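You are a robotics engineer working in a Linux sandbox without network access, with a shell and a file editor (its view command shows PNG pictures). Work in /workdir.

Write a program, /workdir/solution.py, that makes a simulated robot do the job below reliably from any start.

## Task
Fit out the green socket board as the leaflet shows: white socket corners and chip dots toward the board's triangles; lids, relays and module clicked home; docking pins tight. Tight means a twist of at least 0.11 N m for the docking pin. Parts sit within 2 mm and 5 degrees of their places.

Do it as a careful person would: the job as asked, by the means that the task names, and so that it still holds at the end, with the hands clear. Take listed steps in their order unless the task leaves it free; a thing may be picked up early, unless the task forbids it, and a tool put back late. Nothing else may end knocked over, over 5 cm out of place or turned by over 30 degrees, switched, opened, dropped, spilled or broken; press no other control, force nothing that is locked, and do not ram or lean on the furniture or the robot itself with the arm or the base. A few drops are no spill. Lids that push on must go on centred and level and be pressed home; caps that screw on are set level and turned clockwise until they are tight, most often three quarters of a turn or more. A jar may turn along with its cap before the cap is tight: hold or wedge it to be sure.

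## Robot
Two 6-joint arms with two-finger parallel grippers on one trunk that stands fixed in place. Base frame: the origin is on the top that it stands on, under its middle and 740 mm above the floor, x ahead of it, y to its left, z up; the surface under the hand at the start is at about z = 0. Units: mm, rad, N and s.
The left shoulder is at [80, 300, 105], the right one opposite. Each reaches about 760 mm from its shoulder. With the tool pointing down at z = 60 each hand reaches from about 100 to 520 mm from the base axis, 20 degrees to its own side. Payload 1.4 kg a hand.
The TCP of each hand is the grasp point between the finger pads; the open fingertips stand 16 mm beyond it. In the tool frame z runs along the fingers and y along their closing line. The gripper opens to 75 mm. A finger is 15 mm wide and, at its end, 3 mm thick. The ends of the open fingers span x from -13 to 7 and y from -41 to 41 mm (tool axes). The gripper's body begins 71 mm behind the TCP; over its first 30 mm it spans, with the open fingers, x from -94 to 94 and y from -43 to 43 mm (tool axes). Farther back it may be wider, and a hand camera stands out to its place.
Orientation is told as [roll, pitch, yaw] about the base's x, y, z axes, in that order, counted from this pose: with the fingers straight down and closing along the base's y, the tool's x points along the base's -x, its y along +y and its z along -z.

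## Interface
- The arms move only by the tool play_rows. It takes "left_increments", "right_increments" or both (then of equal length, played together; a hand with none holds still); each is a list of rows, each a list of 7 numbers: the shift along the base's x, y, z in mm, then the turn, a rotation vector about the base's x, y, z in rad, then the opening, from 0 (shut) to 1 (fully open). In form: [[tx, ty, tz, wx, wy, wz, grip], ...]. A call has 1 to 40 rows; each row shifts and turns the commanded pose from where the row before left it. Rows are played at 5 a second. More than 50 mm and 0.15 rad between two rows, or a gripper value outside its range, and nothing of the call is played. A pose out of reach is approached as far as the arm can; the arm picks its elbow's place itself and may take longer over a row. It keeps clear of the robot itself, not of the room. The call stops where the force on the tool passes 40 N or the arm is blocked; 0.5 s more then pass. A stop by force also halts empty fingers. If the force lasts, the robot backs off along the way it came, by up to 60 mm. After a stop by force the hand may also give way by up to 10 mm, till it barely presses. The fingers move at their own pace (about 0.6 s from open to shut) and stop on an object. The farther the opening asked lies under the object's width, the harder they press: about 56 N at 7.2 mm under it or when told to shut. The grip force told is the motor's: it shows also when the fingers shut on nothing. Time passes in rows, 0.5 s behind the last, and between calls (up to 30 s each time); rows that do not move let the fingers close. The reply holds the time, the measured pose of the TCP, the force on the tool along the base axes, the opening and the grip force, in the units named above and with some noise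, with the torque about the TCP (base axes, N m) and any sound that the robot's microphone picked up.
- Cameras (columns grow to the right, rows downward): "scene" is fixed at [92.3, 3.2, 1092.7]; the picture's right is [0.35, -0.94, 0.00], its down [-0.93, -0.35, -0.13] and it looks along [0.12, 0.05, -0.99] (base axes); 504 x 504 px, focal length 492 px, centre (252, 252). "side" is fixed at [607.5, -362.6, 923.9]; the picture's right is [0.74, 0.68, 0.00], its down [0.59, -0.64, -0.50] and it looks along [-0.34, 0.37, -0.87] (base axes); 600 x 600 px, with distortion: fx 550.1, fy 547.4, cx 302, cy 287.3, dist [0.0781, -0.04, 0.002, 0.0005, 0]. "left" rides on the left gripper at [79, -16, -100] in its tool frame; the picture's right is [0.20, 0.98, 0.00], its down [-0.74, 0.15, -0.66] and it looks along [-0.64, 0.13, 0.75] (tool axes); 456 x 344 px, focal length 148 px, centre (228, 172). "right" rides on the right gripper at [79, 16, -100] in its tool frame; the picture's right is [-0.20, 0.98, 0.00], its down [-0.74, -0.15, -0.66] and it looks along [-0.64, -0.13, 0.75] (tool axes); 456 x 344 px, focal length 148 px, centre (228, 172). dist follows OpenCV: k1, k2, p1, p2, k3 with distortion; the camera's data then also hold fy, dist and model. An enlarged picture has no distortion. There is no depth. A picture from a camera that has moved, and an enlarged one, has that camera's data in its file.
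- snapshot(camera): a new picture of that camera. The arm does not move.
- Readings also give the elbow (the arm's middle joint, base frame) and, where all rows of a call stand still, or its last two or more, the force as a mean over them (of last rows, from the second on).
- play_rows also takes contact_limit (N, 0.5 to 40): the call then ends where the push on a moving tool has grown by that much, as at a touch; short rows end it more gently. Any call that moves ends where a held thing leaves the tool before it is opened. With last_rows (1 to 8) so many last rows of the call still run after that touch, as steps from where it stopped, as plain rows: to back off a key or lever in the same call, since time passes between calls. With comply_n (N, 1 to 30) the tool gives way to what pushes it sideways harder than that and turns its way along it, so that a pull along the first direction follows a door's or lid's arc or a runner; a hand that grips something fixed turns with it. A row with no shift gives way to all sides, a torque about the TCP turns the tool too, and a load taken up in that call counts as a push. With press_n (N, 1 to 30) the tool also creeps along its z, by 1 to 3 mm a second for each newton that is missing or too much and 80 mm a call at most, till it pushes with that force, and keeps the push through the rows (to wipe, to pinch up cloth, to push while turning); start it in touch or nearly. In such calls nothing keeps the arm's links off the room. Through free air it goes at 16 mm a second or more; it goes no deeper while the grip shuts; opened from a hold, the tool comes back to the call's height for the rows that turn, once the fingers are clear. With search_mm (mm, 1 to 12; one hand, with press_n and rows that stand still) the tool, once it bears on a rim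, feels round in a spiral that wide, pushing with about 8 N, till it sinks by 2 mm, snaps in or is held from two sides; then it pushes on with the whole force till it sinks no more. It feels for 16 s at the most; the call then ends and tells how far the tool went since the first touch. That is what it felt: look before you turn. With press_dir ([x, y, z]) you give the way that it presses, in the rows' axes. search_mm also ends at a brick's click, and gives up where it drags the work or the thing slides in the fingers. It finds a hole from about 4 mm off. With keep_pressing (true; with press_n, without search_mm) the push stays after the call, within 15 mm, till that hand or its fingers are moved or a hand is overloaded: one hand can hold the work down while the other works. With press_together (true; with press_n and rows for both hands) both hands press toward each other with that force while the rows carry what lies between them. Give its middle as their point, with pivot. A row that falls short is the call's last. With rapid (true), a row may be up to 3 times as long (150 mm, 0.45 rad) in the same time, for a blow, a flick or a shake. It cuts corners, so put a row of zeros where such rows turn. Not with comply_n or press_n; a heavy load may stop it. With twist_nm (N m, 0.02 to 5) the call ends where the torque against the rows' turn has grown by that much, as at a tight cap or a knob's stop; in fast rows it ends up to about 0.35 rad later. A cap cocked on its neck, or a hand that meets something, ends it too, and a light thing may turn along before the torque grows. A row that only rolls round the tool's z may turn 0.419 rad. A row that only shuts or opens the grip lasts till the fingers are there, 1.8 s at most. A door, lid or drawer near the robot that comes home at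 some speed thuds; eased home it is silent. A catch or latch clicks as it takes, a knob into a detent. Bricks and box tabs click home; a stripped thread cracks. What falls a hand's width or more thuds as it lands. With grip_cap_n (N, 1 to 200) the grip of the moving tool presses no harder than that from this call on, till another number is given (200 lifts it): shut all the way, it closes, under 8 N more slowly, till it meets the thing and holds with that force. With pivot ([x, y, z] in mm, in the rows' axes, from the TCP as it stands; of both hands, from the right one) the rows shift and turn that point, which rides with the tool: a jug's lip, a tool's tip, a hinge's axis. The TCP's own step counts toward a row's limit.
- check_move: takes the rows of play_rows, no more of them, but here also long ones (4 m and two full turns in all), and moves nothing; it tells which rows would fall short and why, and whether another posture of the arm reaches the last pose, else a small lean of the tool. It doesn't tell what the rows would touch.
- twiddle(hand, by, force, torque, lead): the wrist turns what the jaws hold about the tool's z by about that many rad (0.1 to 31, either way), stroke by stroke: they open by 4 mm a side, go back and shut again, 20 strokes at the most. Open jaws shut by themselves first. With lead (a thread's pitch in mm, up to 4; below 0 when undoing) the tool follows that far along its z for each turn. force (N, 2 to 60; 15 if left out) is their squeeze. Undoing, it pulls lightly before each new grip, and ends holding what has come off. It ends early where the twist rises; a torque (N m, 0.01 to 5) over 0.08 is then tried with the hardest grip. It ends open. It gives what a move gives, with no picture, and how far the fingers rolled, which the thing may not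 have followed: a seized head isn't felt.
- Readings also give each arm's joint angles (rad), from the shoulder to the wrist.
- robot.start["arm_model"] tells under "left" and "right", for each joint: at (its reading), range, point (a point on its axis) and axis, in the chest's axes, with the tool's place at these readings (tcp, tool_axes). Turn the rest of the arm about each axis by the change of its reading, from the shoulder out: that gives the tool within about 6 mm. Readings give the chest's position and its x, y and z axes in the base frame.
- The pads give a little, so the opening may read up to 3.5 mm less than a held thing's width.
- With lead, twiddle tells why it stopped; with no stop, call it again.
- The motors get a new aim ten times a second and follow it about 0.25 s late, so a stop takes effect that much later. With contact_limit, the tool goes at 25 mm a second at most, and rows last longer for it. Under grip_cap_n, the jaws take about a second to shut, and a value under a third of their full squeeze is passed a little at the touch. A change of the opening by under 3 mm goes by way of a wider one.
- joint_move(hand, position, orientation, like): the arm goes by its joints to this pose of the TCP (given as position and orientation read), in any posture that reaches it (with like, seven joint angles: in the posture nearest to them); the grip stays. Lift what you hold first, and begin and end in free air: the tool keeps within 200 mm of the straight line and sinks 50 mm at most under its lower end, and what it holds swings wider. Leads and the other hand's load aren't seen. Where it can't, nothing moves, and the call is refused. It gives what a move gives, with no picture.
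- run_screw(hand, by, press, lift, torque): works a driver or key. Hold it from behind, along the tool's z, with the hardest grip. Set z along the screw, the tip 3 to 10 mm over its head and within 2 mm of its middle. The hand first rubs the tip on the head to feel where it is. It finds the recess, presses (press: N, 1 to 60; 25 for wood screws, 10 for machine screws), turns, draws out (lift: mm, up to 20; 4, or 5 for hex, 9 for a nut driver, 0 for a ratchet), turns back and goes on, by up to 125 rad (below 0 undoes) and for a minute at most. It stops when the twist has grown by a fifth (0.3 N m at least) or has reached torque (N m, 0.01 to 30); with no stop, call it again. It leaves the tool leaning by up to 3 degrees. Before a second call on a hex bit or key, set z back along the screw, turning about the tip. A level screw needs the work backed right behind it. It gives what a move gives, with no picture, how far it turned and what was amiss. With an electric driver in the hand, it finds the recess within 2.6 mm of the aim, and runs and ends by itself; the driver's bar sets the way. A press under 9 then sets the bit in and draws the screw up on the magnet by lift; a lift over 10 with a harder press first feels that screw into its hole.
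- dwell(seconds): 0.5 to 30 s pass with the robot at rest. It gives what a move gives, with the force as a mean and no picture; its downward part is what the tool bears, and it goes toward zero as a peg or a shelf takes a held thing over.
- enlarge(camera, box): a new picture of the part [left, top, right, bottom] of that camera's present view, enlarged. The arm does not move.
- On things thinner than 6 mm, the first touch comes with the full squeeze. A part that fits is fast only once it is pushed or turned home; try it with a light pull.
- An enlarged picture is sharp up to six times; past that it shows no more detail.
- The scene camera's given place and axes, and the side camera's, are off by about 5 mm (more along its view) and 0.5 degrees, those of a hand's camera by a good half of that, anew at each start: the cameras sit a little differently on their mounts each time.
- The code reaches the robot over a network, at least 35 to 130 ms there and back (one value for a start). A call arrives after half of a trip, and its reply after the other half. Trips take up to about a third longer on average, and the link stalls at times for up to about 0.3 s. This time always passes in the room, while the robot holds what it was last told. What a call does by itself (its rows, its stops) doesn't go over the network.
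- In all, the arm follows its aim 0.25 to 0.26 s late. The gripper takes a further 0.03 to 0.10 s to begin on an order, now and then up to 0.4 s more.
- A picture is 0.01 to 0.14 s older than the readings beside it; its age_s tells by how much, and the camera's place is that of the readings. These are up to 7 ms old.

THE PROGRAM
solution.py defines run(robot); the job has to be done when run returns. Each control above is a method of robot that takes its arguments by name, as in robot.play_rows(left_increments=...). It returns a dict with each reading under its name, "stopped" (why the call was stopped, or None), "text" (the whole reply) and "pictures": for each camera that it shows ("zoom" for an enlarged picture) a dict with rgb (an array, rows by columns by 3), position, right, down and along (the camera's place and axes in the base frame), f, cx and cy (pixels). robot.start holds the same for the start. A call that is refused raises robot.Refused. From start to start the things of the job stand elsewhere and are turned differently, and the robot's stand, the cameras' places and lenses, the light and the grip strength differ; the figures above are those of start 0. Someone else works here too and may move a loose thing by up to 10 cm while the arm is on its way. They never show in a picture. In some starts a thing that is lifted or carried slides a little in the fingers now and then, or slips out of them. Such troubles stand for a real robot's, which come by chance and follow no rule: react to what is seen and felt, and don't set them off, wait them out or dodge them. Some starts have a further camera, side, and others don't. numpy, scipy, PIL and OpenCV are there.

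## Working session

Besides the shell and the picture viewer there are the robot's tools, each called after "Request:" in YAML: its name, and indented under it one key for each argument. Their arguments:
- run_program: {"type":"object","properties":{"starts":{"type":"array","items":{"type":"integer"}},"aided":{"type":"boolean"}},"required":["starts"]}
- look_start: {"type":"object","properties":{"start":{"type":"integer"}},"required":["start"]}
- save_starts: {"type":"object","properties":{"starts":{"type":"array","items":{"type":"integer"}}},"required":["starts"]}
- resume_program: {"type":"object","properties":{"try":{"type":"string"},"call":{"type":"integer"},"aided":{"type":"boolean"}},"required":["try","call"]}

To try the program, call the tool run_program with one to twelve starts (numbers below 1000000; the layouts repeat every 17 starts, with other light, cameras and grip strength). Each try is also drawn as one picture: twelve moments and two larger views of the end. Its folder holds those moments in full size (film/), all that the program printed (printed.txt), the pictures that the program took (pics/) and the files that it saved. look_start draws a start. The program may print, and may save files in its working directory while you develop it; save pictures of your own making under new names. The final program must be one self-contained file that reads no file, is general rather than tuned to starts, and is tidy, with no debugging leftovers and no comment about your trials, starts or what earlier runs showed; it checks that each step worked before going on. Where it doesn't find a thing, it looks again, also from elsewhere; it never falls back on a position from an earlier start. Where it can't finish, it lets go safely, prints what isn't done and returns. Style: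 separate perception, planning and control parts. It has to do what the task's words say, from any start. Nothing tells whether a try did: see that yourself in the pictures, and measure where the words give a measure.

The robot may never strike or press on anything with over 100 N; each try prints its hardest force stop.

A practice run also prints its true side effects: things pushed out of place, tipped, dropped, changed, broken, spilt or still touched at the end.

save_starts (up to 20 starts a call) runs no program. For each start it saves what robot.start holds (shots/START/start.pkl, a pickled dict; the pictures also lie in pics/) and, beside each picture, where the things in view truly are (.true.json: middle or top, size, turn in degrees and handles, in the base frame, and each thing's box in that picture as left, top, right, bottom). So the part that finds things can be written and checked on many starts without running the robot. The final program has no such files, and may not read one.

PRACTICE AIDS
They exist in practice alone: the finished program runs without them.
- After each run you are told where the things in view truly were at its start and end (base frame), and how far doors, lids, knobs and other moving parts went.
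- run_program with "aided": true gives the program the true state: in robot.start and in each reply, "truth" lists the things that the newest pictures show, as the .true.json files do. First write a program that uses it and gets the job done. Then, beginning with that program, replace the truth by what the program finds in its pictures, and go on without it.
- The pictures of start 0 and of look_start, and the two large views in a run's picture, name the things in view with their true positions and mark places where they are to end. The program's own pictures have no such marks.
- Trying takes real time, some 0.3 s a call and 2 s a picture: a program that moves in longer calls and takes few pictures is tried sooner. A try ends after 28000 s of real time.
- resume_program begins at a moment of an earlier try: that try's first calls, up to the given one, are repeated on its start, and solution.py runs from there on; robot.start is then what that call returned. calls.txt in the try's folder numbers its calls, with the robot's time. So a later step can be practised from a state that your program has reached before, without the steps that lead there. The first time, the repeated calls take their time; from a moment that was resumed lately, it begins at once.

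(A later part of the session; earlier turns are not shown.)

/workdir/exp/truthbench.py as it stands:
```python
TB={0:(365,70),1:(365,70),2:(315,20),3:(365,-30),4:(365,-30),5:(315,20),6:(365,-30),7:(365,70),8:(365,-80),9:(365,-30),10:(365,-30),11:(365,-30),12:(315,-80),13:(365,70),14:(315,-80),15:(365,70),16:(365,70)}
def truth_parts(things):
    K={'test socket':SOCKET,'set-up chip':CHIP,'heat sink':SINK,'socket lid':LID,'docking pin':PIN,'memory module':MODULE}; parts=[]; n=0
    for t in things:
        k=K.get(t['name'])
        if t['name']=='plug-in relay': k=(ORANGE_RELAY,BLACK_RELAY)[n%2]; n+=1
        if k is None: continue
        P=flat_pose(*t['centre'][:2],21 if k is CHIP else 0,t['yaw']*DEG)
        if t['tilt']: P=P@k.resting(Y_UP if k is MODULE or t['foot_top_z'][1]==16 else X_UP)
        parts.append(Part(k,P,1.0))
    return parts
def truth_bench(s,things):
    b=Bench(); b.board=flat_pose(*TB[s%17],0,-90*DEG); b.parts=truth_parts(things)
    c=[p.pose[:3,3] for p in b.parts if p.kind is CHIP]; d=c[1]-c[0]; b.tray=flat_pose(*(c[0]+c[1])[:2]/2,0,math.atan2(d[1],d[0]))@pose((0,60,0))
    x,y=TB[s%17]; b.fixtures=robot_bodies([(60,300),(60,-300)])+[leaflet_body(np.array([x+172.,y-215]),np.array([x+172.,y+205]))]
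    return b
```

```bash
cd /workdir && cat src/25_shapes.py src/30_fit.py
```

```text
# ======================================================================
# Perception: shapes made of convex solids, and the edges that they show
# ======================================================================

def rectangle(width, depth, x=0.0, y=0.0, radius=0.0):
    """Corners of a rectangle, anticlockwise; `radius` rounds them."""
    angles = np.linspace(0, math.pi / 2, 5) if radius else [0]
    return np.array([(x + sx * (width / 2 - radius) + radius * math.cos(a + k * math.pi / 2),
                      y + sy * (depth / 2 - radius) + radius * math.sin(a + k * math.pi / 2))
                     for k, (sx, sy) in enumerate([(1, 1), (-1, 1), (-1, -1), (1, -1)]) for a in angles])


def circle(diameter, x=0.0, y=0.0, count=24):
    angles = np.arange(count) * 2 * math.pi / count
    radius = diameter / (1 + math.cos(math.pi / count))
    return np.column_stack([x + radius * np.cos(angles), y + radius * np.sin(angles)])


def at_height(outline, z):
    return np.column_stack([outline, np.full(len(outline), float(z))])


class Solid:
    """A convex body, skinned over rings of equally many corners."""

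    def __init__(self, paint, *rings):
        self.paint = paint
        rings = np.array(rings, float)
        levels, count = rings.shape[:2]
        self.corners = rings.reshape(-1, 3)
        index = np.arange(levels * count).reshape(levels, count)
        self.faces = [list(index[0]), list(index[-1])] + [
            [index[a, k], index[a, (k + 1) % count], index[a + 1, (k + 1) % count], index[a + 1, k]]
            for a in range(levels - 1) for k in range(count)]
        middle, planes, sides = self.corners.mean(0), [], {}
        for number, face in enumerate(self.faces):
            points = self.corners[face]
            normal = unit(np.cross(points, np.roll(points, -1, 0)).sum(0))
            normal *= np.sign(normal @ (points.mean(0) - middle))
            planes.append(np.append(normal, -(self.corners @ normal).max()))
            for pair in zip(face, face[1:] + face[:1]):
                sides.setdefault(tuple(sorted(pair)), []).append(number)
        self.planes = np.array(planes)
        self.sides = np.array([[*pair, *faces] for pair, faces in sides.items()])

    def depth(self, points):
        """How far the points lie inside; below zero outside."""
        return -(points @ self.planes[:, :3].T + self.planes[:, 3]).max(-1)

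    def hides(self, eye, points, grow):
        """Which points the solid, grown by `grow`, hides from the eye."""
        start = self.planes[:, :3] @ eye + self.planes[:, 3] - grow
        slope = (points - eye) @ self.planes[:, :3].T + 1e-9
        crossing = -start / slope
        enter = np.where(slope < 0, crossing, 0).max(1)
        leave = np.where(slope > 0, crossing, 1).min(1)
        return enter < np.minimum(leave, 1)


def prism(paint, outline, bottom, top):
    return Solid(paint, at_height(outline, bottom), at_height(outline, top))


def block(paint, width, depth, bottom, top, x=0.0, y=0.0, radius=0.0, bevel=0.0):
    outline = rectangle(width, depth, x, y, radius)
    if not bevel:
        return prism(paint, outline, bottom, top)
    inner = rectangle(width - 2 * bevel, depth - 2 * bevel, x, y, radius and max(radius - bevel, 0.1))
    return Solid(paint, at_height(inner, bottom), at_height(outline, bottom + bevel),
                 at_height(outline, top - bevel), at_height(inner, top))


def lathe(paint, profile, x=0.0, y=0.0):
    return Solid(paint, *[at_height(circle(diameter, x, y), z) for diameter, z in profile])


@dataclass
class Mark:
    """An outline printed on or cut into a face; `tone` is 1 where it is lighter inside, -1 where darker."""
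    corners: np.ndarray
    tone: int
    normal: tuple = (0, 0, 1)


def mark(outline, z, tone):
    return Mark(at_height(outline, z), tone)


class Shape:
    """Solids and marks, with sample points along all edges that can show in a picture."""

    def __init__(self, solids, marks=(), spacing=1.0):
        self.solids = list(solids)
        self.corners = np.concatenate([solid.corners for solid in self.solids])
        lines = [(solid.corners[i], solid.corners[j], solid.planes[a, :3], solid.planes[b, :3], np.zeros(3), number,
                  a < 2 or solid.planes[a, :3] @ solid.planes[b, :3] < math.cos(50 * DEG))
                 for number, solid in enumerate(self.solids) for i, j, a, b in solid.sides]
        for item in marks:
            normal, middle = np.array(item.normal, float), item.corners.mean(0)
            for start, end in zip(item.corners, np.roll(item.corners, -1, 0)):
                inward = unit(np.cross(normal, end - start))
                light = inward * np.sign(inward @ (middle - start)) * item.tone
                lines.append((start, end, normal, normal, light, -1, True))
        self.lines = [np.array(column) for column in zip(*lines)]
        start, end, first, second, light, owner, sharp = self.lines
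        length = np.linalg.norm(end - start, axis=1)
        count = np.maximum(1, np.round(length / spacing)).astype(int)
        line = np.repeat(np.arange(len(count)), count)
        share = np.concatenate([(np.arange(n) + 0.5) / n for n in count])
        points = start[line] + share[:, None] * (end - start)[line]
        keep = self._exposed(points, first[line], second[line], owner[line]) & (length[line] > 1e-6)
        self.line, self.share, self.points = line[keep], share[keep], points[keep]
        self.first, self.second, self.light, self.owner, self.sharp = (
            column[self.line] for column in (first, second, light, owner, sharp))
        self.tangents = unit(end - start)[self.line]
        self.lengths = (length / count)[self.line]

    def _exposed(self, points, first, second, owner):
        """Leave out edges that are buried, or where two solids of one paint join flush."""
        paints = np.array([solid.paint for solid in self.solids])
        beyond = [points + 0.05 * unit(first - second * (first * second).sum(1, keepdims=True)) - 0.02 * second,
                  points + 0.05 * unit(second - first * (first * second).sum(1, keepdims=True)) - 0.02 * first]
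        outside = points + 0.04 * unit(first + second)
        buried, flush = np.zeros(len(points), bool), np.zeros(len(points), bool)
        covered = np.zeros((2, len(points)), bool)
        for number, solid in enumerate(self.solids):
            near = np.flatnonzero((solid.depth(points) > -0.1) & (owner != number) & (owner >= 0))
            inside = np.array([solid.depth(p[near]) > 0 for p in beyond])
            covered[:, near] |= inside
            buried[near] |= solid.depth(outside[near]) > 0
            flush[near] |= inside.any(0) & (paints[owner[near]] == solid.paint)
        return ~(covered.all(0) | (flush & ~buried))

    def hides(self, eye, points, grow=-0.03):
        hidden = np.zeros(len(points), bool)
        for solid in self.solids:
            hidden |= solid.hides(eye, points, grow)
        return hidden

    def visible(self, eye):
        """Indices of the edge samples that show from an eye, given in the shape's frame."""
        sight = unit(eye - self.points)
        first, second = (sight * self.first).sum(1), (sight * self.second).sum(1)
        outline = first * second < 0
        index = np.flatnonzero(outline | (self.sharp & (first > 0.05) & (second > 0.05)))
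        return index[~self.hides(eye, self.points[index])]


# ======================================================================
# Perception: fitting a shape's edges to pictures
# ======================================================================

def spread(shift, spin, axes=np.eye(3)):
    """Covariance of a small motion, from its deviations along and about the given axes."""
    result = np.zeros((6, 6))
    result[:3, :3] = axes @ np.diag(np.broadcast_to(shift, 3) ** 2.0) @ axes.T
    result[3:, 3:] = axes @ np.diag(np.broadcast_to(spin, 3) ** 2.0) @ axes.T
    return result


def nudged(frame, twist):
    """The pose shifted, and turned about its own origin, along the axes that it is given in."""
    return pose(frame[:3, 3] + twist[:3], rotation(twist[3:]) @ frame[:3, :3])


@dataclass
class Fit:
    pose: np.ndarray
    covariance: np.ndarray
    support: float      # share of the expected edge length that the pictures confirm
    length: float       # expected edge length, in pixels

    @property
    def evidence(self):
        """What speaks for this fit against others in the same picture."""
        return (self.support - 0.35) * self.length


class Outline:
    """The edges that a shape at some pose should show in one view."""

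    def __init__(self, view, camera, shape, place, screens):
        self.view, self.camera = view, camera
        index = shape.visible(transform(inverse(place), camera[:3, 3]))
        points = transform(place, shape.points[index])
        local = transform(inverse(camera), points)
        keep = view.contains(view.project(local), 3) & (local[:, 2] > 10)
        for other, frame, grow in screens:
            back = inverse(frame)
            keep[keep] = ~other.hides(transform(back, camera[:3, 3]), transform(back, points[keep]), grow)
        self.index = index = index[keep]
        self.points, self.tangents, self.light = shape.points[index], shape.tangents[index], shape.light[index]
        self.lengths = shape.lengths[index]
        self.update(place)

    def update(self, place):
        local = inverse(self.camera) @ place
        points = transform(local, self.points)
        self.pixels = self.view.project(points)
        along = (self.view.project(points + 0.1 * self.tangents @ local[:3, :3].T) - self.pixels) * 10
        self.weights = np.minimum(np.linalg.norm(along, axis=1) * self.lengths, 8.0)
        self.normals = unit(along)[:, ::-1] * [1, -1]
        light = self.view.project(points + 0.1 * self.light @ local[:3, :3].T) - self.pixels
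        self.tone = np.sign((light * self.normals).sum(1)) * self.light.any(1)
        scaled = self.normals * self.view.focal / points[:, 2:]
        push = np.column_stack([scaled, -(scaled * points[:, :2]).sum(1) / points[:, 2]]) @ self.camera[:3, :3].T
        self.jacobian = np.column_stack([push, np.cross(self.points @ place[:3, :3].T, push)])

    def profiles(self, reach):
        """Edge strength, from 0 to 1, at whole pixels across each sample; it counts at its peaks alone."""
        steps = np.arange(-reach - 2, reach + 3)
        line = self.pixels[:, None] + steps[None, :, None] * self.normals[:, None]
        along = self.normals[:, None, ::-1] * [1, -1]
        colour = sum(cv2.remap(self.view.smooth, (line + k * along).astype(np.float32), None, cv2.INTER_LINEAR,
                               borderMode=cv2.BORDER_REPLICATE) for k in (-1.2, 0, 1.2)) / 3
        slope = (colour[:, 2:] - colour[:, :-2]) / 2
        size = np.sqrt((slope * slope).sum(2))
        size = np.where(slope.sum(2) * self.tone[:, None] < 0, 0, size)
        before, here, after = size[:, :-2], size[:, 1:-1], size[:, 2:]
        peak = (here > before) & (here >= after)
        where = steps[2:-2] + np.where(peak, 0.5 * (before - after) / np.minimum(before - 2 * here + after, -1e-6), 0)
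        strength = here * here / (here * here + self.view.faint ** 2)
        return np.where(peak, strength * (0.6 + 0.4 * here / (here + 4 * self.view.faint)), 0), where


def fit_shape(shape, guess, covariance, sights, screens=(), start=None, widths=(4, 2.5, 1.5, 1.0)):
    """Refine a pose from edges. `sights` pairs views with their cameras' poses; `screens` may hide edges."""
    place = guess if start is None else start
    prior = np.linalg.inv(covariance)
    information, support, length = prior, 0.0, 0.0
    for width in widths:
        outlines = [Outline(view, camera, shape, place, screens) for view, camera in sights]
        outlines = [outline for outline in outlines if len(outline.index) > 8]
        if not outlines:
            return Fit(guess, covariance, 0.0, 0.0)
        strength, where = (np.concatenate(a) for a in zip(*[o.profiles(int(3 * width)) for o in outlines]))
        jacobian = np.concatenate([outline.jacobian for outline in outlines])
        weights = np.concatenate([outline.weights for outline in outlines])
        length = weights.sum()
        trust = weights / (0.3 * width * width * max(15.0, math.sqrt(length)))
        offset, step = np.concatenate(difference(guess, place)), np.zeros(6)
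        for _ in range(6):
            miss = where - (jacobian @ step)[:, None]
            match = strength * np.exp(-0.5 * (miss / width) ** 2)
            best = match.argmax(1)[:, None]
            match, miss = (np.take_along_axis(a, best, 1)[:, 0] for a in (match, miss))
            weighted = jacobian * (trust * match)[:, None]
            information = prior + weighted.T @ jacobian
            step += np.linalg.solve(information, weighted.T @ miss - prior @ (offset + step))
        place, support = nudged(place, step), (match @ weights) / length
    return Fit(place, np.linalg.inv(information), support, length)


def slide_shape(shape, place, view, camera, reach, screens=(), count=1):
    """Poses, best first, to which the shape can be slid across the picture by up to `reach` mm to meet edges."""
    outline = Outline(view, camera, shape, place, screens)
    if len(outline.index) < 9:
        return []
    middle = transform(inverse(camera), transform(place, outline.points.mean(0)))
    pixel = middle[2] / view.focal[0]
    radius = int(min(reach / pixel, 160) / 2) + 1
    fields = view.edge_fields(radius)
    angle = np.arctan2(outline.normals[:, 1], outline.normals[:, 0]) + (outline.tone < 0) * math.pi
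    sector = np.round(angle / (math.pi / 8)).astype(int)
    layer = np.where(outline.tone == 0, 16 + sector % 8, sector % 16)
    column, row = np.round((outline.pixels - 0.5) / 2).astype(int).T
    total = np.zeros((2 * radius + 1,) * 2, np.float32)
    stride = max(1, len(layer) // 500)
    for k, v, u, weight in zip(layer[::stride], row[::stride], column[::stride], outline.weights[::stride]):
        total += weight * fields[k, v:v + 2 * radius + 1, u:u + 2 * radius + 1]
    total /= outline.weights[::stride].sum()
    peaks = np.argwhere(total == ndimage.maximum_filter(total, 5))
    peaks = peaks[np.argsort(-total[tuple(peaks.T)])[:count]]
    return [(float(total[v, u]), shifted(place, camera[:3, :2] @ [u - radius, v - radius] * 2 * pixel)) for v, u in peaks]


def search_shape(shape, guess, covariance, view, camera, reach, screens=(), yaws=(0,), tries=2):
    """The best fit within `reach` mm of a guess, tried at these turns about the vertical."""
    starts = [found for yaw in yaws for found in
              slide_shape(shape, nudged(guess, np.array([0, 0, 0, 0, 0, yaw])), view, camera, reach, screens, tries)]
    starts.sort(key=lambda found: -found[0])
    fits = [fit_shape(shape, guess, covariance, [(view, camera)], screens, place, (6, 4, 2.5, 1.5, 1.0)) for _, place in starts[:tries]]
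    return max(fits, key=lambda fit: fit.support, default=Fit(guess, covariance, 0.0, 0.0))
```

```bash
cd /workdir && cat src/35_models.py src/38_bench.py src/40_arm_model.py
```

```text
# ======================================================================
# The things of the job. A part's frame lies under its middle, with z up as it is mounted.
# The board's frame lies on the table under its middle, with y toward the row of relays.
# ======================================================================

CORNERS = [(1, 1), (-1, 1), (-1, -1), (1, -1)]
SIDES = [(1, 0), (0, 1), (-1, 0), (0, -1)]
UP, DOWN, X_UP, Y_UP = (0, 0, 1), (0, 0, -1), (1, 0, 0), (0, 1, 0)
PCB_TOP, BUSH_TOP, BASE_TOP, SLOT_TOP, TRAY_TOP, PEDESTAL_TOP = 17.2, 23.7, 26.1, 26.9, 10.8, 21.0
SITES = [(-42, -22), (42, -22)]
BUSHES = [(-103, -22), (103, -22)]
RELAY_BASES = [(-68, 48), (-35, 48), (35, 48), (68, 48)]
MODULE_SLOT = (0, 48)
PEDESTALS = [(-36, -60), (36, -60)]


def board_shape():
    solids = [block("steel", 231, 150, 0, 14.2, radius=8.2), block("green", 179.8, 149.8, 14.2, PCB_TOP),
              block("black", 27.7, 11.6, PCB_TOP, SLOT_TOP, *MODULE_SLOT)]
    marks = [mark(rectangle(18.8, 2.1, *MODULE_SLOT), SLOT_TOP, -1)]
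    for x, y in SITES:
        triangle = np.array([(-37.3, -26.9), (-26.9, -37.3), (-26.9, -26.9)]) + (x, y)
        marks += [mark(rectangle(50.8, 50.8, x, y), PCB_TOP, 1), mark(rectangle(49.1, 49.1, x, y), PCB_TOP, -1),
                  mark(triangle, PCB_TOP, 1)]
        marks += [mark(circle(1.8, x + 3.6 * k, -65.1 - 1.25 * (-1) ** (k + 9), 8), PCB_TOP, 1) for k in range(-9, 10)]
        solids += [lathe("steel", [(3.8, PCB_TOP), (3.8, 23.1), (2.3, 24.1)], x + k, y - k) for k in (-18.5, 18.5)]
    for x, y in RELAY_BASES:
        solids.append(block("white", 24, 19.85, PCB_TOP, BASE_TOP, x, y))
        marks += [mark(rectangle(3.85, 1.85, x + 5.5 * a, y + 4 * b), BASE_TOP, -1) for a, b in CORNERS]
    for x, y in BUSHES:
        solids.append(lathe("brass", [(20, 14), (20, BUSH_TOP)], x, y))
        marks.append(mark(circle(8, x, y), BUSH_TOP, 0))
    solids += [lathe("steel", [(5.2, PCB_TOP), (5.2, 18.8)], x, y) for x in (-85, 85) for y in (-69, 0, 69)]
    return Shape(solids, marks, 1.5)


def tray_shape():
    marks = [mark(rectangle(16.2, 11.4, x, 68), TRAY_TOP, -1) for x in (-57, -19, 19, 57)]
    marks += [mark(rectangle(19.2, 2.4, 0, 4), TRAY_TOP, -1)] + [mark(circle(5.2, x, 4), TRAY_TOP, -1) for x in (-50, 50)]
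    return Shape([block("cream", 152, 190, 0, TRAY_TOP, radius=6.5, bevel=0.5)], marks, 2.0)


def socket_shape():
    posts = [block("white" if (a, b) == (-1, -1) else "brown", *size, 11.8, 16.5, a * x, b * y)
             for a, b in CORNERS for size, x, y in (((12.5, 7.6), 17.55, 20), ((7.6, 12.5), 20, 17.55))]
    return Shape([block("brown", 48, 48, 0, 12, radius=2.4), *posts], [mark(rectangle(30.85, 30.85), 12, -1)])


def chip_shape():
    return Shape([block("green", 31, 31, 0, 1.2), block("black", 30.9, 30.9, 1.2, 4.4, radius=0.9)],
                 [mark(circle(7.05, -10.25, -10.25), 4.4, 1)])


def lid_shape():
    legs = [block("black", 2 if a else 17.6, 2 if b else 17.6, 0, 10, 26.1 * a, 26.1 * b) for a, b in SIDES]
    screws = [mark(circle(4.4, 21.1 * a, 21.1 * b, 12), 18.2, 0) for a, b in CORNERS]
    return Shape([block("blue", 54.9, 54.9, 10, 18, radius=4.8), *legs], [mark(rectangle(26.7, 26.7), 18, 0), *screws])


def sink_shape():
    row = np.linspace(-14.38, 14.38, 6)
    return Shape([block("steel", 25.5, 25.5, 0, 9.5), block("steel", 32.1, 32.1, 9.5, 12.6),
                  *[block("steel", 3.34, 3.34, 12.6, 26.6, x, y) for x in row for y in row]])


def pin_shape():
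    return Shape([lathe("steel", [(5, 0), (5, 8)]), lathe("steel", [(19.65, 8), (19.65, 24)]),
                  lathe("steel", [(10, 24), (10, 43.5), (7.3, 49.3), (2.9, 52)])])


def relay_shape(paint):
    blades = [block("steel", 3, 1.15, -0.2, 7, 5.55 * a, 4.05 * b) for a, b in CORNERS]
    return Shape([block(paint, 22.15, 16.1, 7, 31.2, radius=1.6, bevel=0.3), *blades])


def module_shape():
    return Shape([block("red", 26.3, 12.25, 8, 30.1, radius=2.65, bevel=0.6), block("brass", 18.25, 1.05, -0.1, 8)])


def octagon(diameter, bottom, top, x=0.0, y=0.0):
    return prism("", circle(diameter * 1.04, x, y, 8), bottom, top)


def box(width, depth, bottom, top, x=0.0, y=0.0):
    return block("", width, depth, bottom, top, x, y)


@dataclass(frozen=True)
class Faces:
    """Two opposite faces that the fingers can hold: the axis across them, their distance and their extent."""
    axis: int
    width: float
    length: float
    bottom: float
    top: float


@dataclass(eq=False)
class Kind:
    name: str
    paint: str              # its main colour
    count: int              # how many the job needs
    shape: Shape            # what it looks like
    hull: list              # what it takes up
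    faces: list             # where it can be held
    turns: int              # in how many turns about its z it is the same
    floor: float            # how low the fingers may reach on it when it is mounted
    plug: float             # how deep it sinks into its seat
    sides: tuple = ()       # axes that can point up when it lies on a side
    key: tuple = None       # a white spot that tells its four corners apart

    @property
    def attitudes(self):
        """The axes of its own that can point up when it rests."""
        return [UP, *self.sides] + [DOWN] * (self is not PIN)

    @cached_property
    def points(self):
        return np.concatenate([surface_points(solid, 8) for solid in self.hull])

    @cached_property
    def screen(self):
        return Shape(self.hull, spacing=20)

    @cached_property
    def middle(self):
        return np.array([0, 0, self.points[:, 2].max() / 2])

    @cached_property
    def radius(self):
        return np.linalg.norm(self.shape.corners - self.middle, axis=1).max()

    def resting(self, up):
        """The part's pose with this axis of its own up, over a frame on the table under its middle."""
        tip = np.eye(3) if up == UP else rotation(EX * math.pi if up == DOWN else np.cross(up, EZ) * math.pi / 2)
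        return pose(-tip @ self.middle - EZ * ((self.shape.corners - self.middle) @ tip[2]).min(), tip)


def surface_points(solid, spacing):
    """Points on a solid's corners and along its edges."""
    points = [solid.corners]
    for start, end in solid.corners[solid.sides[:, :2]]:
        points.append(np.linspace(start, end, int(np.linalg.norm(end - start) / spacing) + 2)[1:-1])
    return np.concatenate(points)


def square_faces(width, bottom, top, length=None):
    return [Faces(axis, width, length or width, bottom, top) for axis in (0, 1)]


def relay_kind(paint):
    return Kind(f"{paint} relay", paint, 2, relay_shape(paint), [box(22, 16, 7, 31), box(14, 9, 0, 7)],
                [Faces(1, 16, 22, 7, 31), Faces(0, 22, 16, 7, 31)], 2, 11.0, 7.4, (X_UP, Y_UP))


PIN = Kind("docking pin", "grey", 2, pin_shape(), [octagon(5, 0, 8), octagon(20, 8, 24), octagon(10, 24, 52)],
           [Faces(1, 20, 6, 8, 24), Faces(1, 10, 4, 30, 44)], 24, 11.0, 8.0, (X_UP,))
SOCKET = Kind("socket", "brown", 2, socket_shape(),
              [box(48, 48, 0, 12)] + [box(12.8, 12.8, 12, 16.5, 17.6 * a, 17.6 * b) for a, b in CORNERS],
              square_faces(48, 0, 12), 1, 2.5, 7.0, key=(-19.5, -19.5, 16.5))
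CHIP = Kind("chip", "black", 2, chip_shape(), [box(31, 31, 0, 4)], square_faces(31, 0, 4), 1, -0.7, 4.5, key=(-10.25, -10.25, 4.4))
LID = Kind("lid", "blue", 2, lid_shape(), [box(55, 55, 10, 18), box(54.4, 18, 0, 10), box(18, 54.4, 0, 10)],
           square_faces(55, 10, 18, 44), 4, 6.0, 10.0)
SINK = Kind("heat sink", "grey", 2, sink_shape(), [box(26, 26, 0, 9.3), box(32, 32, 9.3, 27)],
            square_faces(32, 9.3, 27), 4, 11.0, 8.5, (X_UP,))
ORANGE_RELAY, BLACK_RELAY = relay_kind("orange"), relay_kind("black")
MODULE = Kind("module", "red", 1, module_shape(), [box(26, 12, 8, 30), box(18, 2, 0, 8)],
              [Faces(1, 12, 26, 8, 30), Faces(0, 26, 12, 8, 30)], 2, 12.0, 8.0, (Y_UP, X_UP))
LOOK_ALIKES = [(LID,), (SOCKET, ORANGE_RELAY), (MODULE,), (CHIP, BLACK_RELAY), (SINK, PIN)]
KINDS = [kind for family in LOOK_ALIKES for kind in family]

BOARD_SHAPE, TRAY_SHAPE = board_shape(), tray_shape()
BOARD_HULL = [box(232, 152, 0, PCB_TOP), box(28, 12, PCB_TOP, SLOT_TOP, *MODULE_SLOT),
              *[box(24, 20, PCB_TOP, BASE_TOP, x, y) for x, y in RELAY_BASES],
              *[octagon(20, 14, BUSH_TOP, x, y) for x, y in BUSHES]]
TRAY_HULL = [box(152, 190, 0, TRAY_TOP), *[box(17, 17, TRAY_TOP, PEDESTAL_TOP, x, y) for x, y in PEDESTALS]]


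@lru_cache(maxsize=None)
def finger_shape(opening):
    """The fingers as the hand's camera sees them, in the tool's frame."""
    levels = [(13.7, -3.3, 5.35, 0, 3.0), (-3.4, -20, 5.7, 0.05, 5.6), (-19.6, -34.2, 6.4, 1.1, 9.1), (-41.6, -58.6, 5.1, 3.4, 20.1)]
    return Shape(finger_solids(opening, levels), spacing=1.5)


def finger_solids(opening, levels):
    """Both fingers, from levels of z, back x, front x, and the inner and outer face's distance from the pad."""
    solids = []
    for sign in (-1, 1):
        rings = [[(x, sign * (opening / 2 + y), z) for x, y in ((back, inner), (front, inner), (front, outer), (back, outer))]
                 for z, back, front, inner, outer in levels]
        solids += [Solid("black", lower, upper) for lower, upper in zip(rings, rings[1:])]
    return solids


# ======================================================================
# What is known about the bench
# ======================================================================

@dataclass(eq=False)
class Part:
    kind: Kind
    pose: np.ndarray
    doubt: float = 3.0      # how far it may be from that pose
    mounted: bool = False

    @property
    def middle(self):
        return transform(self.pose, self.kind.middle)

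    @property
    def upright(self):
        return self.pose[2, 2] > 0.9


@dataclass(eq=False)
class Seat:
    name: str
    kind: Kind
    place: np.ndarray       # the mounted part's pose in the board's frame
    clicks: bool = False
    under: "Seat" = None    # the seat that has to be filled first
    part: Part = None


def leaflet_steps():
    """The seats, step by step as on the leaflet."""
    def stack(kind, z, under=(None, None), clicks=False):
        return [Seat(f"{kind.name} on site {number + 1}", kind, pose((*SITES[number], PCB_TOP + z)), clicks, under[number])
                for number in range(2)]

    def relays(kind, numbers):
        return [Seat(f"{kind.name} in K{k}", kind, pose((*RELAY_BASES[k - 1], BASE_TOP - kind.plug)), True) for k in numbers]

    pins = [Seat(f"{side} docking pin", PIN, pose((*bush, BUSH_TOP - PIN.plug))) for side, bush in zip(("left", "right"), BUSHES)]
    sockets = stack(SOCKET, 0)
    chips = stack(CHIP, 12, sockets)
    lids = stack(LID, 6.7, chips, True)
    module = Seat("module in the ID slot", MODULE, pose((*MODULE_SLOT, SLOT_TOP - MODULE.plug)), True)
    return [pins, sockets, chips, lids, stack(SINK, 15.7, lids), relays(ORANGE_RELAY, (1, 3)), relays(BLACK_RELAY, (2, 4)), [module]]


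@dataclass
class Bench:
    board: np.ndarray = None
    tray: np.ndarray = None
    parts: list = field(default_factory=list)       # on the table or on the board, not in a hand
    fixtures: list = field(default_factory=list)    # bodies that stay where they are
    strangers: list = field(default_factory=list)   # bodies over things that are no part of the job
    phantoms: list = field(default_factory=list)    # parts that seemed to be there from afar, but not from near by

    def carriers(self):
        """The bodies of the board and of the tray."""
        return [(solid, self.board, 0.0) for solid in BOARD_HULL] + [(solid, self.tray, 0.5) for solid in TRAY_HULL if self.tray is not None]

    def bodies(self, without=(), strangers=True):
        parts = [(solid, part.pose, part.doubt) for part in self.parts if part not in without for solid in part.kind.hull]
        return self.fixtures + self.carriers() + parts + (self.strangers if strangers else [])

    def has_room_for(self, part):
        """Whether no other part is known to be where this one would be."""
        return all(np.linalg.norm(other.middle - part.middle) > 12 for other in self.parts + self.phantoms)

    def loose(self, kind):
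        return [part for part in self.parts if part.kind is kind and not part.mounted]

    def floor(self, point):
        """The height of what a thing would rest on at this point of the table."""
        carriers = self.carriers() + [(solid, part.pose, 0.0) for part in self.parts if part.mounted for solid in part.kind.hull]
        above, below = np.append(point[:2], 200), np.append(point[:2], -1)[None]
        return max([transform(frame, solid.corners)[:, 2].max() for solid, frame, _ in carriers
                    if solid.hides(transform(inverse(frame), above), transform(inverse(frame), below), 0)[0]], default=0.0)

    def screens(self, without=()):
        """The parts, as screens for fits."""
        return [(part.kind.screen, part.pose, 0.5) for part in self.parts if part not in without]


def robot_bodies(bases):
    """The robot's own stand: the middle column, and each arm's foot."""
    bodies = [(octagon(105, 0, 130), np.eye(4), 4.0), (octagon(60, 0, 400), np.eye(4), 4.0)]
    for base in bases:
        bodies += [(box(74, 204, 0, 6), pose([*base, 0]), 2.0), (octagon(80, 0, 140), pose([*base, 0]), 4.0)]
    return bodies


def leaflet_body(start, end):
    """A sheet that leans back from a line on the table, which runs from right to left."""
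    half = np.linalg.norm(end - start) / 2
    rings = [at_height(rectangle(300 - lean, 2 * half, 150 + lean / 2), z) for lean, z in ((0, 0), (145, 265))]
    along = end - start
    return Solid("", *rings), flat_pose(*(start + end) / 2, 0, math.atan2(-along[0], along[1])), 3.0


# ======================================================================
# Perception: where a hand and its camera truly are
# ======================================================================

PAD = np.array([0.0, 0.0, 8.0])


def tool_reading(readings, side):
    axes = Rotation.from_euler("xyz", readings[f"{side}_orientation"]).as_matrix() @ TOOL_DOWN
    return pose(readings[f"{side}_position"], axes)


class ArmModel:
    """An arm as its motors read it (`nominal`) and as it truly stands (`actual`), with its camera's mount."""

    DOUBT = np.array([2.5 * DEG] * 6 + [3.0] * 3 + [0.3 * DEG] * 3 + [8.0, 8.0, 3.0] + [0.6 * DEG] * 2)

    def __init__(self, start, side):
        chest = pose(start["chest position"], Rotation.from_matrix(np.array(start["chest axes"]).T).as_matrix())
        self.side = side
        self.nominal, self.actual = (Kinematics(start["arm_model"][side], chest) for _ in range(2))
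        self.base = self.nominal.base
        self.wide = View(start["pictures"][side])
        self.given_mount = inverse(self.nominal.tool) @ self.wide.frame
        self.board_sights = []
        self.finger_sight = None
        self.set_errors(np.zeros(len(self.DOUBT)))

    def set_errors(self, errors):
        """Six joint offsets, the camera's shift and turn on its mount, and the shift and tilt of the arm's foot."""
        self.errors = errors
        self.actual.at = self.nominal.at - errors[:6]
        self.mount = nudged(self.given_mount, errors[6:12])
        foot = pose([*self.base, 0])
        self.actual.stand = nudged(foot, np.append(errors[12:], 0)) @ inverse(foot)

    def calibrate(self):
        """Set the errors so that all sightings agree with where the fingers and the board are."""
        def residuals(errors):
            self.set_errors(errors)
            terms = [errors / self.DOUBT]
            if self.finger_sight is not None:
                terms.append((transform(inverse(self.mount), PAD) - self.finger_sight) / 0.4)
            for joints, seen, place in self.board_sights:
                shift, spin = difference(self.actual.chain(joints)[0] @ self.mount @ seen, place)
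                terms += [shift / 0.5, spin / (0.1 * DEG)]
            return np.concatenate(terms)

        self.set_errors(least_squares(residuals, self.errors, x_scale=self.DOUBT, loss="soft_l1", f_scale=2.5, ftol=1e-5).x)
```

```bash
cd /workdir && cat src/45_table.py src/47_parts.py src/50_closeups.py exp/s1.py
```

```text
# ======================================================================
# Perception: the table as a whole
# ======================================================================

def stitched(tiles):
    """One view from rows of enlarged pictures, each of which has its own exposure."""
    rows = [[tile["rgb"] + np.float32(1) for tile in row] for row in tiles]
    for above, row in zip([None] + rows, rows):
        if above is not None:
            row[0] *= np.median(above[0][-1].sum(1) / row[0][0].sum(1))
        for left, tile in zip(row, row[1:]):
            tile *= np.median(left[:, -1].sum(1) / tile[:, 0].sum(1))
    whole = np.vstack([np.hstack(row) for row in rows])
    return View({**tiles[0][0], "rgb": np.clip(whole * 105 / np.median(whole), 1, 255)})


def morph(mask, operation, size):
    return cv2.morphologyEx(mask.astype(np.uint8), operation, np.ones((size, size), np.uint8)) > 0


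class TableMap:
    """A picture laid onto a level plane just over the table, with its points sorted by colour."""

    LOW, HIGH, LEVEL, PIXEL = np.array([-20.0, -620.0]), np.array([700.0, 620.0]), 12.0, 1.25
    TINTS = {"grey": (0.0, -0.04), "brown": (0.39, -0.62), "orange": (0.65, -0.92), "red": (1.15, -0.08),
             "blue": (-0.55, 0.57), "green": (-0.62, -0.28)}     # logarithms of red and of blue over green

    def __init__(self, view, camera, screens):
        self.view, self.camera, self.screens = view, camera, screens
        x, y = np.meshgrid(*[np.arange(low, high, self.PIXEL) for low, high in zip(self.LOW, self.HIGH)], indexing="ij")
        pixels = view.project(transform(inverse(camera), np.dstack([x, y, np.full_like(x, self.LEVEL)])))
        colours = cv2.remap(cv2.GaussianBlur(view.rgb, (0, 0), 1.0), pixels.astype(np.float32), None, cv2.INTER_LINEAR)
        self.seen = view.contains(pixels, 2)
        self.seen &= ~self.cover(screens)
        logarithms = np.log(colours + np.float32(4))
        tint, light = logarithms[..., [0, 2]] - logarithms[..., 1:2], logarithms.max(2)
        nearest = np.argmin([np.linalg.norm(tint - np.float32(known), axis=2) for known in self.TINTS.values()], 0)
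        self.paints = {name: self.seen & (nearest == number) for number, name in enumerate(self.TINTS)}
        bluish = self.paints["grey"] & (tint[..., 1] - tint[..., 0] > 0.16)
        mat = bluish if bluish.sum() > 0.1 * self.seen.sum() else self.seen
        self.light = light - np.median(light[mat]) if mat.any() else light
        self.paints["black"] = self.paints["grey"] & (self.light < -0.8)
        self.things = self.seen & (np.linalg.norm(tint - np.median(tint[mat], 0), axis=2) > 0.1) | self.paints["black"]
        self.paints["grey"] &= self.things
        self.paints["brown"] |= self.paints["orange"]

    def cells(self, points):
        """The rows and columns at which points in space show."""
        eye = self.camera[:3, 3]
        stretch = (eye[2] - self.LEVEL) / np.maximum(eye[2] - points[:, 2:], 0.05 * eye[2])
        return (eye[:2] + (points[:, :2] - eye[:2]) * stretch - self.LOW) / self.PIXEL

    def point(self, cell, z):
        """The point at some height that shows at a row and column."""
        eye = self.camera[:3, 3]
        return eye + (np.append(self.LOW + np.asarray(cell) * self.PIXEL, self.LEVEL) - eye) * (eye[2] - z) / (eye[2] - self.LEVEL)

    def cover(self, bodies, grow=0.0):
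        """Where the bodies show."""
        mask = np.zeros(self.seen.shape, np.uint8)
        for body, frame, extra in bodies:
            for solid in getattr(body, "solids", [body]):
                outline = cv2.convexHull(np.round(self.cells(transform(frame, solid.corners))[:, ::-1]).astype(np.int32))
                cv2.fillConvexPoly(mask, outline, 1)
                if extra + grow > 0:
                    cv2.polylines(mask, [outline], True, 1, max(1, round(2 * (extra + grow) / self.PIXEL)))
        return mask > 0

    def patches(self, mask, least, most=np.inf):
        """The connected pieces of a mask with areas in this range (mm2), the largest first, as rows and columns."""
        _, labels, stats, _ = cv2.connectedComponentsWithStats(mask.astype(np.uint8))
        areas = stats[:, cv2.CC_STAT_AREA] * self.PIXEL ** 2
        return [np.argwhere(labels == label) for label in np.argsort(-areas) if label and least <= areas[label] <= most]

    def find_slab(self, shape, mask, reach):
        """The best fit of a large flat thing to one of the large pieces of a mask, or None."""
        fits = []
        for cells in self.patches(morph(mask, cv2.MORPH_CLOSE, 7), 5000, 45000)[:3]:
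            corners = cv2.boxPoints(cv2.minAreaRect(cells.astype(np.float32)))
            along = corners[1] - corners[0]
            for quarter in range(4):
                guess = flat_pose(*self.point(corners.mean(0), self.LEVEL)[:2], 0, math.atan2(*along[::-1]) + quarter * math.pi / 2)
                fits.append(search_shape(shape, guess, spread([reach, reach, 6], [0.6 * DEG, 0.6 * DEG, 4 * DEG]),
                                         self.view, self.camera, reach, self.screens, tries=1))
        best = max(fits, key=lambda fit: fit.evidence, default=None)
        return best if best is not None and best.support > 0.45 else None

    def find_board(self):
        return self.find_slab(BOARD_SHAPE, self.paints["green"], 40)

    def find_tray(self, bench):
        pale = self.paints["grey"] & (self.light > 0) & ~self.cover([(BOARD_HULL[0], bench.board, 6.0), *bench.fixtures])
        return self.find_slab(TRAY_SHAPE, morph(pale, cv2.MORPH_OPEN, 5), 50)

    def find_leaflet(self, bench):
        """The body of the leaflet that stands behind the board, or None."""
        paper = ndimage.binary_fill_holes(morph(self.things & (self.light > -0.2), cv2.MORPH_CLOSE, 3) | ~self.seen)
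        paper &= self.seen & ~self.cover([(BOARD_HULL[0], bench.board, 6.0)])
        for cells in self.patches(morph(paper, cv2.MORPH_OPEN, 45), 15000):
            hull = cv2.approxPolyDP(cv2.convexHull(cells.astype(np.int32)), 3, True)[:, 0]
            corners = np.array([self.point(cell, 0) for cell in hull])
            for start, end in zip(corners, np.roll(corners, -1, 0)):
                ends = transform(inverse(bench.board), sorted([start, end], key=lambda corner: corner[1]))
                if ends[0, 0] > 60 and ends[1, 0] < -60 and 100 < ends[:, 1].min() and ends[:, 1].max() < 260:
                    return leaflet_body(*transform(bench.board, ends)[:, :2])
        return None

    def find_strangers(self, bench):
        """Bodies over whatever stands on the table and is not known; at the table's rim they are tall."""
        bodies = []
        unknown = morph(self.things & ~self.cover(bench.bodies(), 7.0), cv2.MORPH_OPEN, 5)
        for cells in self.patches(unknown, 200):
            squares = cells // 60
            for square in np.unique(squares, axis=0):
                hull = cv2.convexHull(cells[(squares == square).all(1)].astype(np.int32))
                outline = np.array([self.point(cell, 0)[:2] for cell in cv2.approxPolyDP(hull, 2, True)[:, 0]])
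                if len(outline) > 2:
                    rim = np.abs(outline[:, 1]).min() > 490 or outline[:, 0].min() > 640
                    bodies.append((prism("", outline, 0, 250 if rim else 45), np.eye(4), 2.0))
        return bodies


# ======================================================================
# Perception: finding the parts on a map of the table
# ======================================================================

def keyed(kind, place, view, camera):
    """The pose, turned by quarters so that the part's white spot lies where the picture shows it."""
    if kind.key is None or place[2, 2] < 0:
        return place
    poses = [place @ turn(EZ, quarter * math.pi / 2) for quarter in range(4)]
    spots = at_height(circle(3, count=8), 0) + kind.key
    pixels = view.project(transform(inverse(camera), [transform(other, spots) for other in poses]))
    white = np.median(cv2.remap(view.rgb, pixels.astype(np.float32), None, cv2.INTER_LINEAR).min(2), axis=1)
    return poses[white.argmax()] if white.max() > 1.4 * np.sort(white)[-2] else place


class PartFinder:
    """Explains the coloured patches on a map by parts that rest there."""

    CONVINCING = 0.1

    def __init__(self, table, bench):
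        self.table, self.bench = table, bench
        self.carried = table.cover(bench.carriers(), 2.0)

    def screens(self, middle, without=()):
        """What may hide a part at this point."""
        eye, probes = self.table.camera[:3, 3], at_height(circle(70, *middle[:2], 8), middle[2])
        bodies = self.table.screens + [(solid, frame, -0.5) for solid, frame, _ in self.bench.bodies(without, strangers=False)]
        return [(body, frame, grow) for body, frame, grow in bodies
                if body.hides(transform(inverse(frame), eye), transform(inverse(frame), probes), grow + 25).any()]

    def paint(self, kind):
        paints = self.table.paints
        return paints["black"] | paints["green"] if kind is CHIP else paints[kind.paint]

    def score(self, kind, fit, free):
        """How well a fit's edges and colour agree with the picture, from 0 to 1; None where the part would be hidden."""
        body = [(kind.screen, fit.pose, 0.0)]
        inside = self.table.cover(body)
        if (inside & self.table.seen).sum() <= 0.5 * inside.sum():
            return None
        around, paint = self.table.cover(body, 7.0) & ~self.table.cover(body, 2.0) & free, self.paint(kind)
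        clutter = np.where(self.carried, paint & (kind.paint != "grey") & ~self.table.paints["green"], self.table.things)
        return fit.support * (paint[inside & self.table.seen].mean() - clutter[around].sum() / (around.sum() + 20))

    def free(self, without=()):
        """Where the map shows neither a known part nor anything else that a part could be taken for."""
        bodies = [(part.kind.screen, part.pose, 1.5) for part in self.bench.parts if part not in without]
        return self.table.seen & ~self.table.cover(bodies + self.bench.fixtures)

    def guesses(self, kind, cell):
        """Poses in which the part could rest with its middle showing at this cell."""
        for up in kind.attitudes:
            rest = kind.resting(up)
            height = transform(rest, kind.middle)[2]
            floor = self.bench.floor(self.table.point(cell, self.bench.floor(self.table.point(cell, height + 10)) + height))
            turns = 1 if up[2] == 0 else 4 if kind.key else kind.turns
            for yaw in np.arange(0, 2 * math.pi / turns - 1e-3, 15 * DEG):
                yield up, flat_pose(*self.table.point(cell, floor + height)[:2], floor, yaw) @ rest

    def fit(self, kind, guess, screens, start=None):
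        doubt = spread([10, 10, 1.5], [0.5 * DEG, 0.5 * DEG, 10 * DEG])
        return fit_shape(kind.shape, guess, doubt, [(self.table.view, self.table.camera)], screens, start, (3, 2, 1.3, 1.0))

    def explain(self, kind, cells):
        """The fit of a part, resting in any way, that explains a patch best."""
        view, camera, middle = self.table.view, self.table.camera, cells.mean(0)
        reach = 10 + max(0, np.linalg.norm(cells - middle, axis=1).max() * self.table.PIXEL - kind.radius)
        screens, starts = self.screens(self.table.point(middle, 10)), {}
        for up, guess in self.guesses(kind, middle):
            starts.setdefault(up, []).extend((match, guess, start) for match, start in
                                             slide_shape(kind.shape, guess, view, camera, reach, screens))
        fits = [self.fit(kind, guess, screens, start) for found in starts.values()
                for _, guess, start in sorted(found, key=lambda option: -option[0])[:3]]
        return max(fits, key=lambda fit: fit.evidence * (0.8 if fit.pose[2, 2] < -0.5 else 1), default=None)

    def candidates(self, kinds):
        """Parts of these look-alike kinds, the most convincing first, for the patches that nothing explains yet."""
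        free, found = self.free(), []
        mask = np.any([self.paint(kind) for kind in kinds], 0) & free & ~self.table.paints["green"]
        if kinds[0].paint == "grey":
            mask &= ~self.carried
        for cells in self.table.patches(morph(mask, cv2.MORPH_CLOSE, 5), 40 if PIN in kinds else 120, 7000)[:10]:
            fits = [(fit, kind) for kind in kinds for fit in [self.explain(kind, cells)] if fit is not None]
            scored = [(self.score(kind, fit, free) or 0.0, fit, kind) for fit, kind in fits]
            self.bench.rejected += [(kind.name, score, fit.pose[:3, 3]) for score, fit, kind in scored if score <= self.CONVINCING]
            scored = [option for option in scored if option[0] > self.CONVINCING]
            found += sorted(scored, key=lambda option: -option[0] * option[1].length)[:1]
        found.sort(key=lambda option: -option[0])
        parts = [Part(kind, keyed(kind, fit.pose, self.table.view, self.table.camera)) for _, fit, kind in found]
        for p, o in zip(parts, found): p.score = o[0], o[1].support
        return parts

    def discover(self, missing):
        """Add to the bench the parts that it lacks; `missing` tells how many of a kind."""
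        for family in LOOK_ALIKES:
            added = True
            while added and any(missing(kind) > 0 for kind in family):
                added = False
                for part in self.candidates([kind for kind in family if missing(kind) > 0]):
                    if missing(part.kind) > 0 and self.bench.has_room_for(part):
                        self.bench.parts.append(part)
                        added = True
                    else:
                        self.bench.rejected.append((part.kind.name, part.score[0], part.middle))

    def still_there(self, part):
        """Whether the part lies where it is thought to, or cannot be seen there."""
        fit = self.fit(part.kind, part.pose, self.screens(part.middle, [part]))
        score = self.score(part.kind, fit, self.free([part]))
        return score is None or (score > self.CONVINCING and gap(fit.pose, part.pose)[0] < 6)


# ======================================================================
# Perception: close-ups from a hand's camera
# ======================================================================

def fit_resting(kind, place, view, camera, screens, reach):
    """A part that rests within `reach` mm of a pose."""
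    doubt = spread([reach / 2, reach / 2, 1.0], [0.4 * DEG, 0.4 * DEG, 5 * DEG])
    return search_shape(kind.shape, place, doubt, view, camera, reach, screens, np.array([-5, 0, 5]) * DEG, 3)


def squared(kind, hold):
    """A part's pose in the tool's frame as shut fingers leave it: centred between them and flat against them."""
    closing = hold[1, :3]
    if kind is PIN:
        axis = unit(closing * [1, 1, 0])
    else:
        axis = np.array(nearest_axis(closing), float)
    axes = rotation(np.cross(hold[:3, :3] @ axis, EY)) @ hold[:3, :3]
    return pose(transform(hold, kind.middle) * [1, 0, 1] - axes @ kind.middle, axes)


def fit_held(kind, hold, tool, view, camera, screens, reach):
    """A part between the fingers, within `reach` mm of this pose in the tool's frame."""
    guess = tool @ squared(kind, hold)
    doubt = spread([2.0, 0.5, 2.0], [1 * DEG, 4 * DEG, 1 * DEG], tool[:3, :3])
    if not reach:
        return fit_shape(kind.shape, guess, doubt, [(view, camera)], screens, tool @ hold)
    return search_shape(kind.shape, guess, doubt, view, camera, reach, screens)


def fit_board(board, view, camera, screens, reach):
    """The board, within `reach` mm of a pose, in a picture that shows a piece of it."""
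    doubt = spread([2.0, 2.0, 1.0], [0.3 * DEG, 0.3 * DEG, 1 * DEG])
    if not reach:
        return fit_shape(BOARD_SHAPE, board, doubt, [(view, camera)], screens)
    return search_shape(BOARD_SHAPE, board, doubt, view, camera, reach, screens)
from tools import *
import sys,time
exec(open('exp/truthbench.py').read())
def scene(s,k):
    l=survey_log(s)[k]; p=l['pic']; h=p['rgb'].shape[0]//3
    return stitched([[{**p,'rgb':p['rgb'][r*h:(r+1)*h,c*h:(c+1)*h]} for c in range(3)] for r in range(3)]),l['q']
def draw(t,bench):
    im=np.zeros(t.seen.shape+(3,),np.uint8); im[t.seen]=(70,90,110)
    for n,c in dict(grey=(190,190,190),brown=(150,90,30),orange=(255,140,0),red=(255,0,0),blue=(0,0,255),green=(0,140,0),black=(10,10,10)).items(): im[t.paints[n]]=c
    im[~t.seen]=(60,30,60)
    for bodies,c in ((bench.bodies(strangers=False),(255,255,0)),(bench.strangers,(255,0,255))):
        for solid,f,g in bodies:
            P=transform(f,solid.corners); P=P[P[:,2]<P[:,2].min()+1] if c[1]==0 else P
            cv2.polylines(im,[cv2.convexHull(np.round(t.cells(P)[:,::-1]).astype(np.int32))],True,c,1)
    return im[::-1,::-1]
def survey(s,verbose=True):
    st=pickle.load(open(f'shots/{s}/start.pkl','rb')); models=[ArmModel(st,x) for x in('left','right')]
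    b=Bench(); b.rejected=[]; b.fixtures=robot_bodies([m.base for m in models]); maps=[]; cam=None; t0=time.time()
    for k in (1,0):
        v,q=scene(s,k); scr=[(so,f,g+12) for m,j in zip(models,q) for so,f,g in arm_bodies(m,j,75)]+b.fixtures[:]
        if cam is None:
            f=TableMap(v,v.frame,scr).find_board(); b.board=flat_pose(*TB[s],0,-90*DEG); cam=b.board@inverse(f.pose)@v.frame
        maps.append(TableMap(v,cam,scr))
    lf=next((l for t in maps for l in [t.find_leaflet(b)] if l),None)
    if lf: b.fixtures.append(lf)
    fs=[f for t in maps for f in [t.find_tray(b)] if f]
    if fs: f=max(fs,key=lambda f:f.evidence); b.tray=flat_pose(*f.pose[:2,3],0,yaw_of(f.pose))
    t1=time.time()
    for t in maps:
        PartFinder(t,b).discover(lambda kind:kind.count-len(b.loose(kind)))
    b.strangers=[x for t in maps for x in t.find_strangers(b)]
    T=truth_bench(s,truth(s)); out=[]
    for p in T.parts:
        c=[q for q in b.parts if q.kind is p.kind and np.linalg.norm(q.middle-p.middle)<12]
        if not c: out.append(f'MISS {p.kind.name} {p.middle.round()}'); continue
        q=c[0]; d=np.linalg.norm(q.middle-p.middle); same=abs(q.pose[2,:3]@p.pose[2,:3])>.9 and (not p.upright or q.upright)
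        ya=wrap(yaw_of(q.pose)-yaw_of(p.pose),2*math.pi/p.kind.turns)/DEG if p.upright and p.kind is not PIN else 0
        if d>3 or not same or abs(ya)>4: out.append(f'{p.kind.name} d{d:.1f} same{same} yaw{ya:.0f}')
    for q in b.parts:
        if not any(q.kind is p.kind and np.linalg.norm(q.middle-p.middle)<12 for p in T.parts): out.append(f'FALSE {q.kind.name} {q.middle.round()} {np.round(q.score,2)}')
    if verbose: print(s,'%.0f+%.0fs'%(t1-t0,time.time()-t1),'leaf',lf and (lf[1][:2,3].round(),round(np.ptp(lf[0].corners[:,1]))),'tray',b.tray is not None and (round(gap(b.tray,T.tray)[0],1),round(f.support,2)),len(b.strangers),out,flush=True)
    return b,maps
if __name__=='__main__':
    ims=[]; SC={}; RJ={}
    for s in map(int,sys.argv[1:]):
        b,maps=survey(s); ims.append(draw(maps[0],b))
        for p in b.parts: SC.setdefault(p.kind.name,[]).append(p.score)
        for p in b.rejected: RJ.setdefault(p[0],[]).append((round(p[1],2),s,*p[2].round().astype(int).tolist()))
        pickle.dump(dict(board=b.board,tray=b.tray,parts=[(KINDS.index(p.kind),p.pose) for p in b.parts],fixtures=b.fixtures,strangers=b.strangers),open(f'/tmp/bench{s}.pkl','wb'))
    for k in SC: print(k,'score',np.percentile(np.array(SC[k])[:,0],[0,10,50]).round(2),'support',np.percentile(np.array(SC[k])[:,1],[0,50]).round(2),'rejected',[tuple(map(float,x)) for x in sorted(RJ.get(k,[]))[-3:]])
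    sheet(ims[:4],n=2,name=f'/tmp/s{sys.argv[1]}.png')
```

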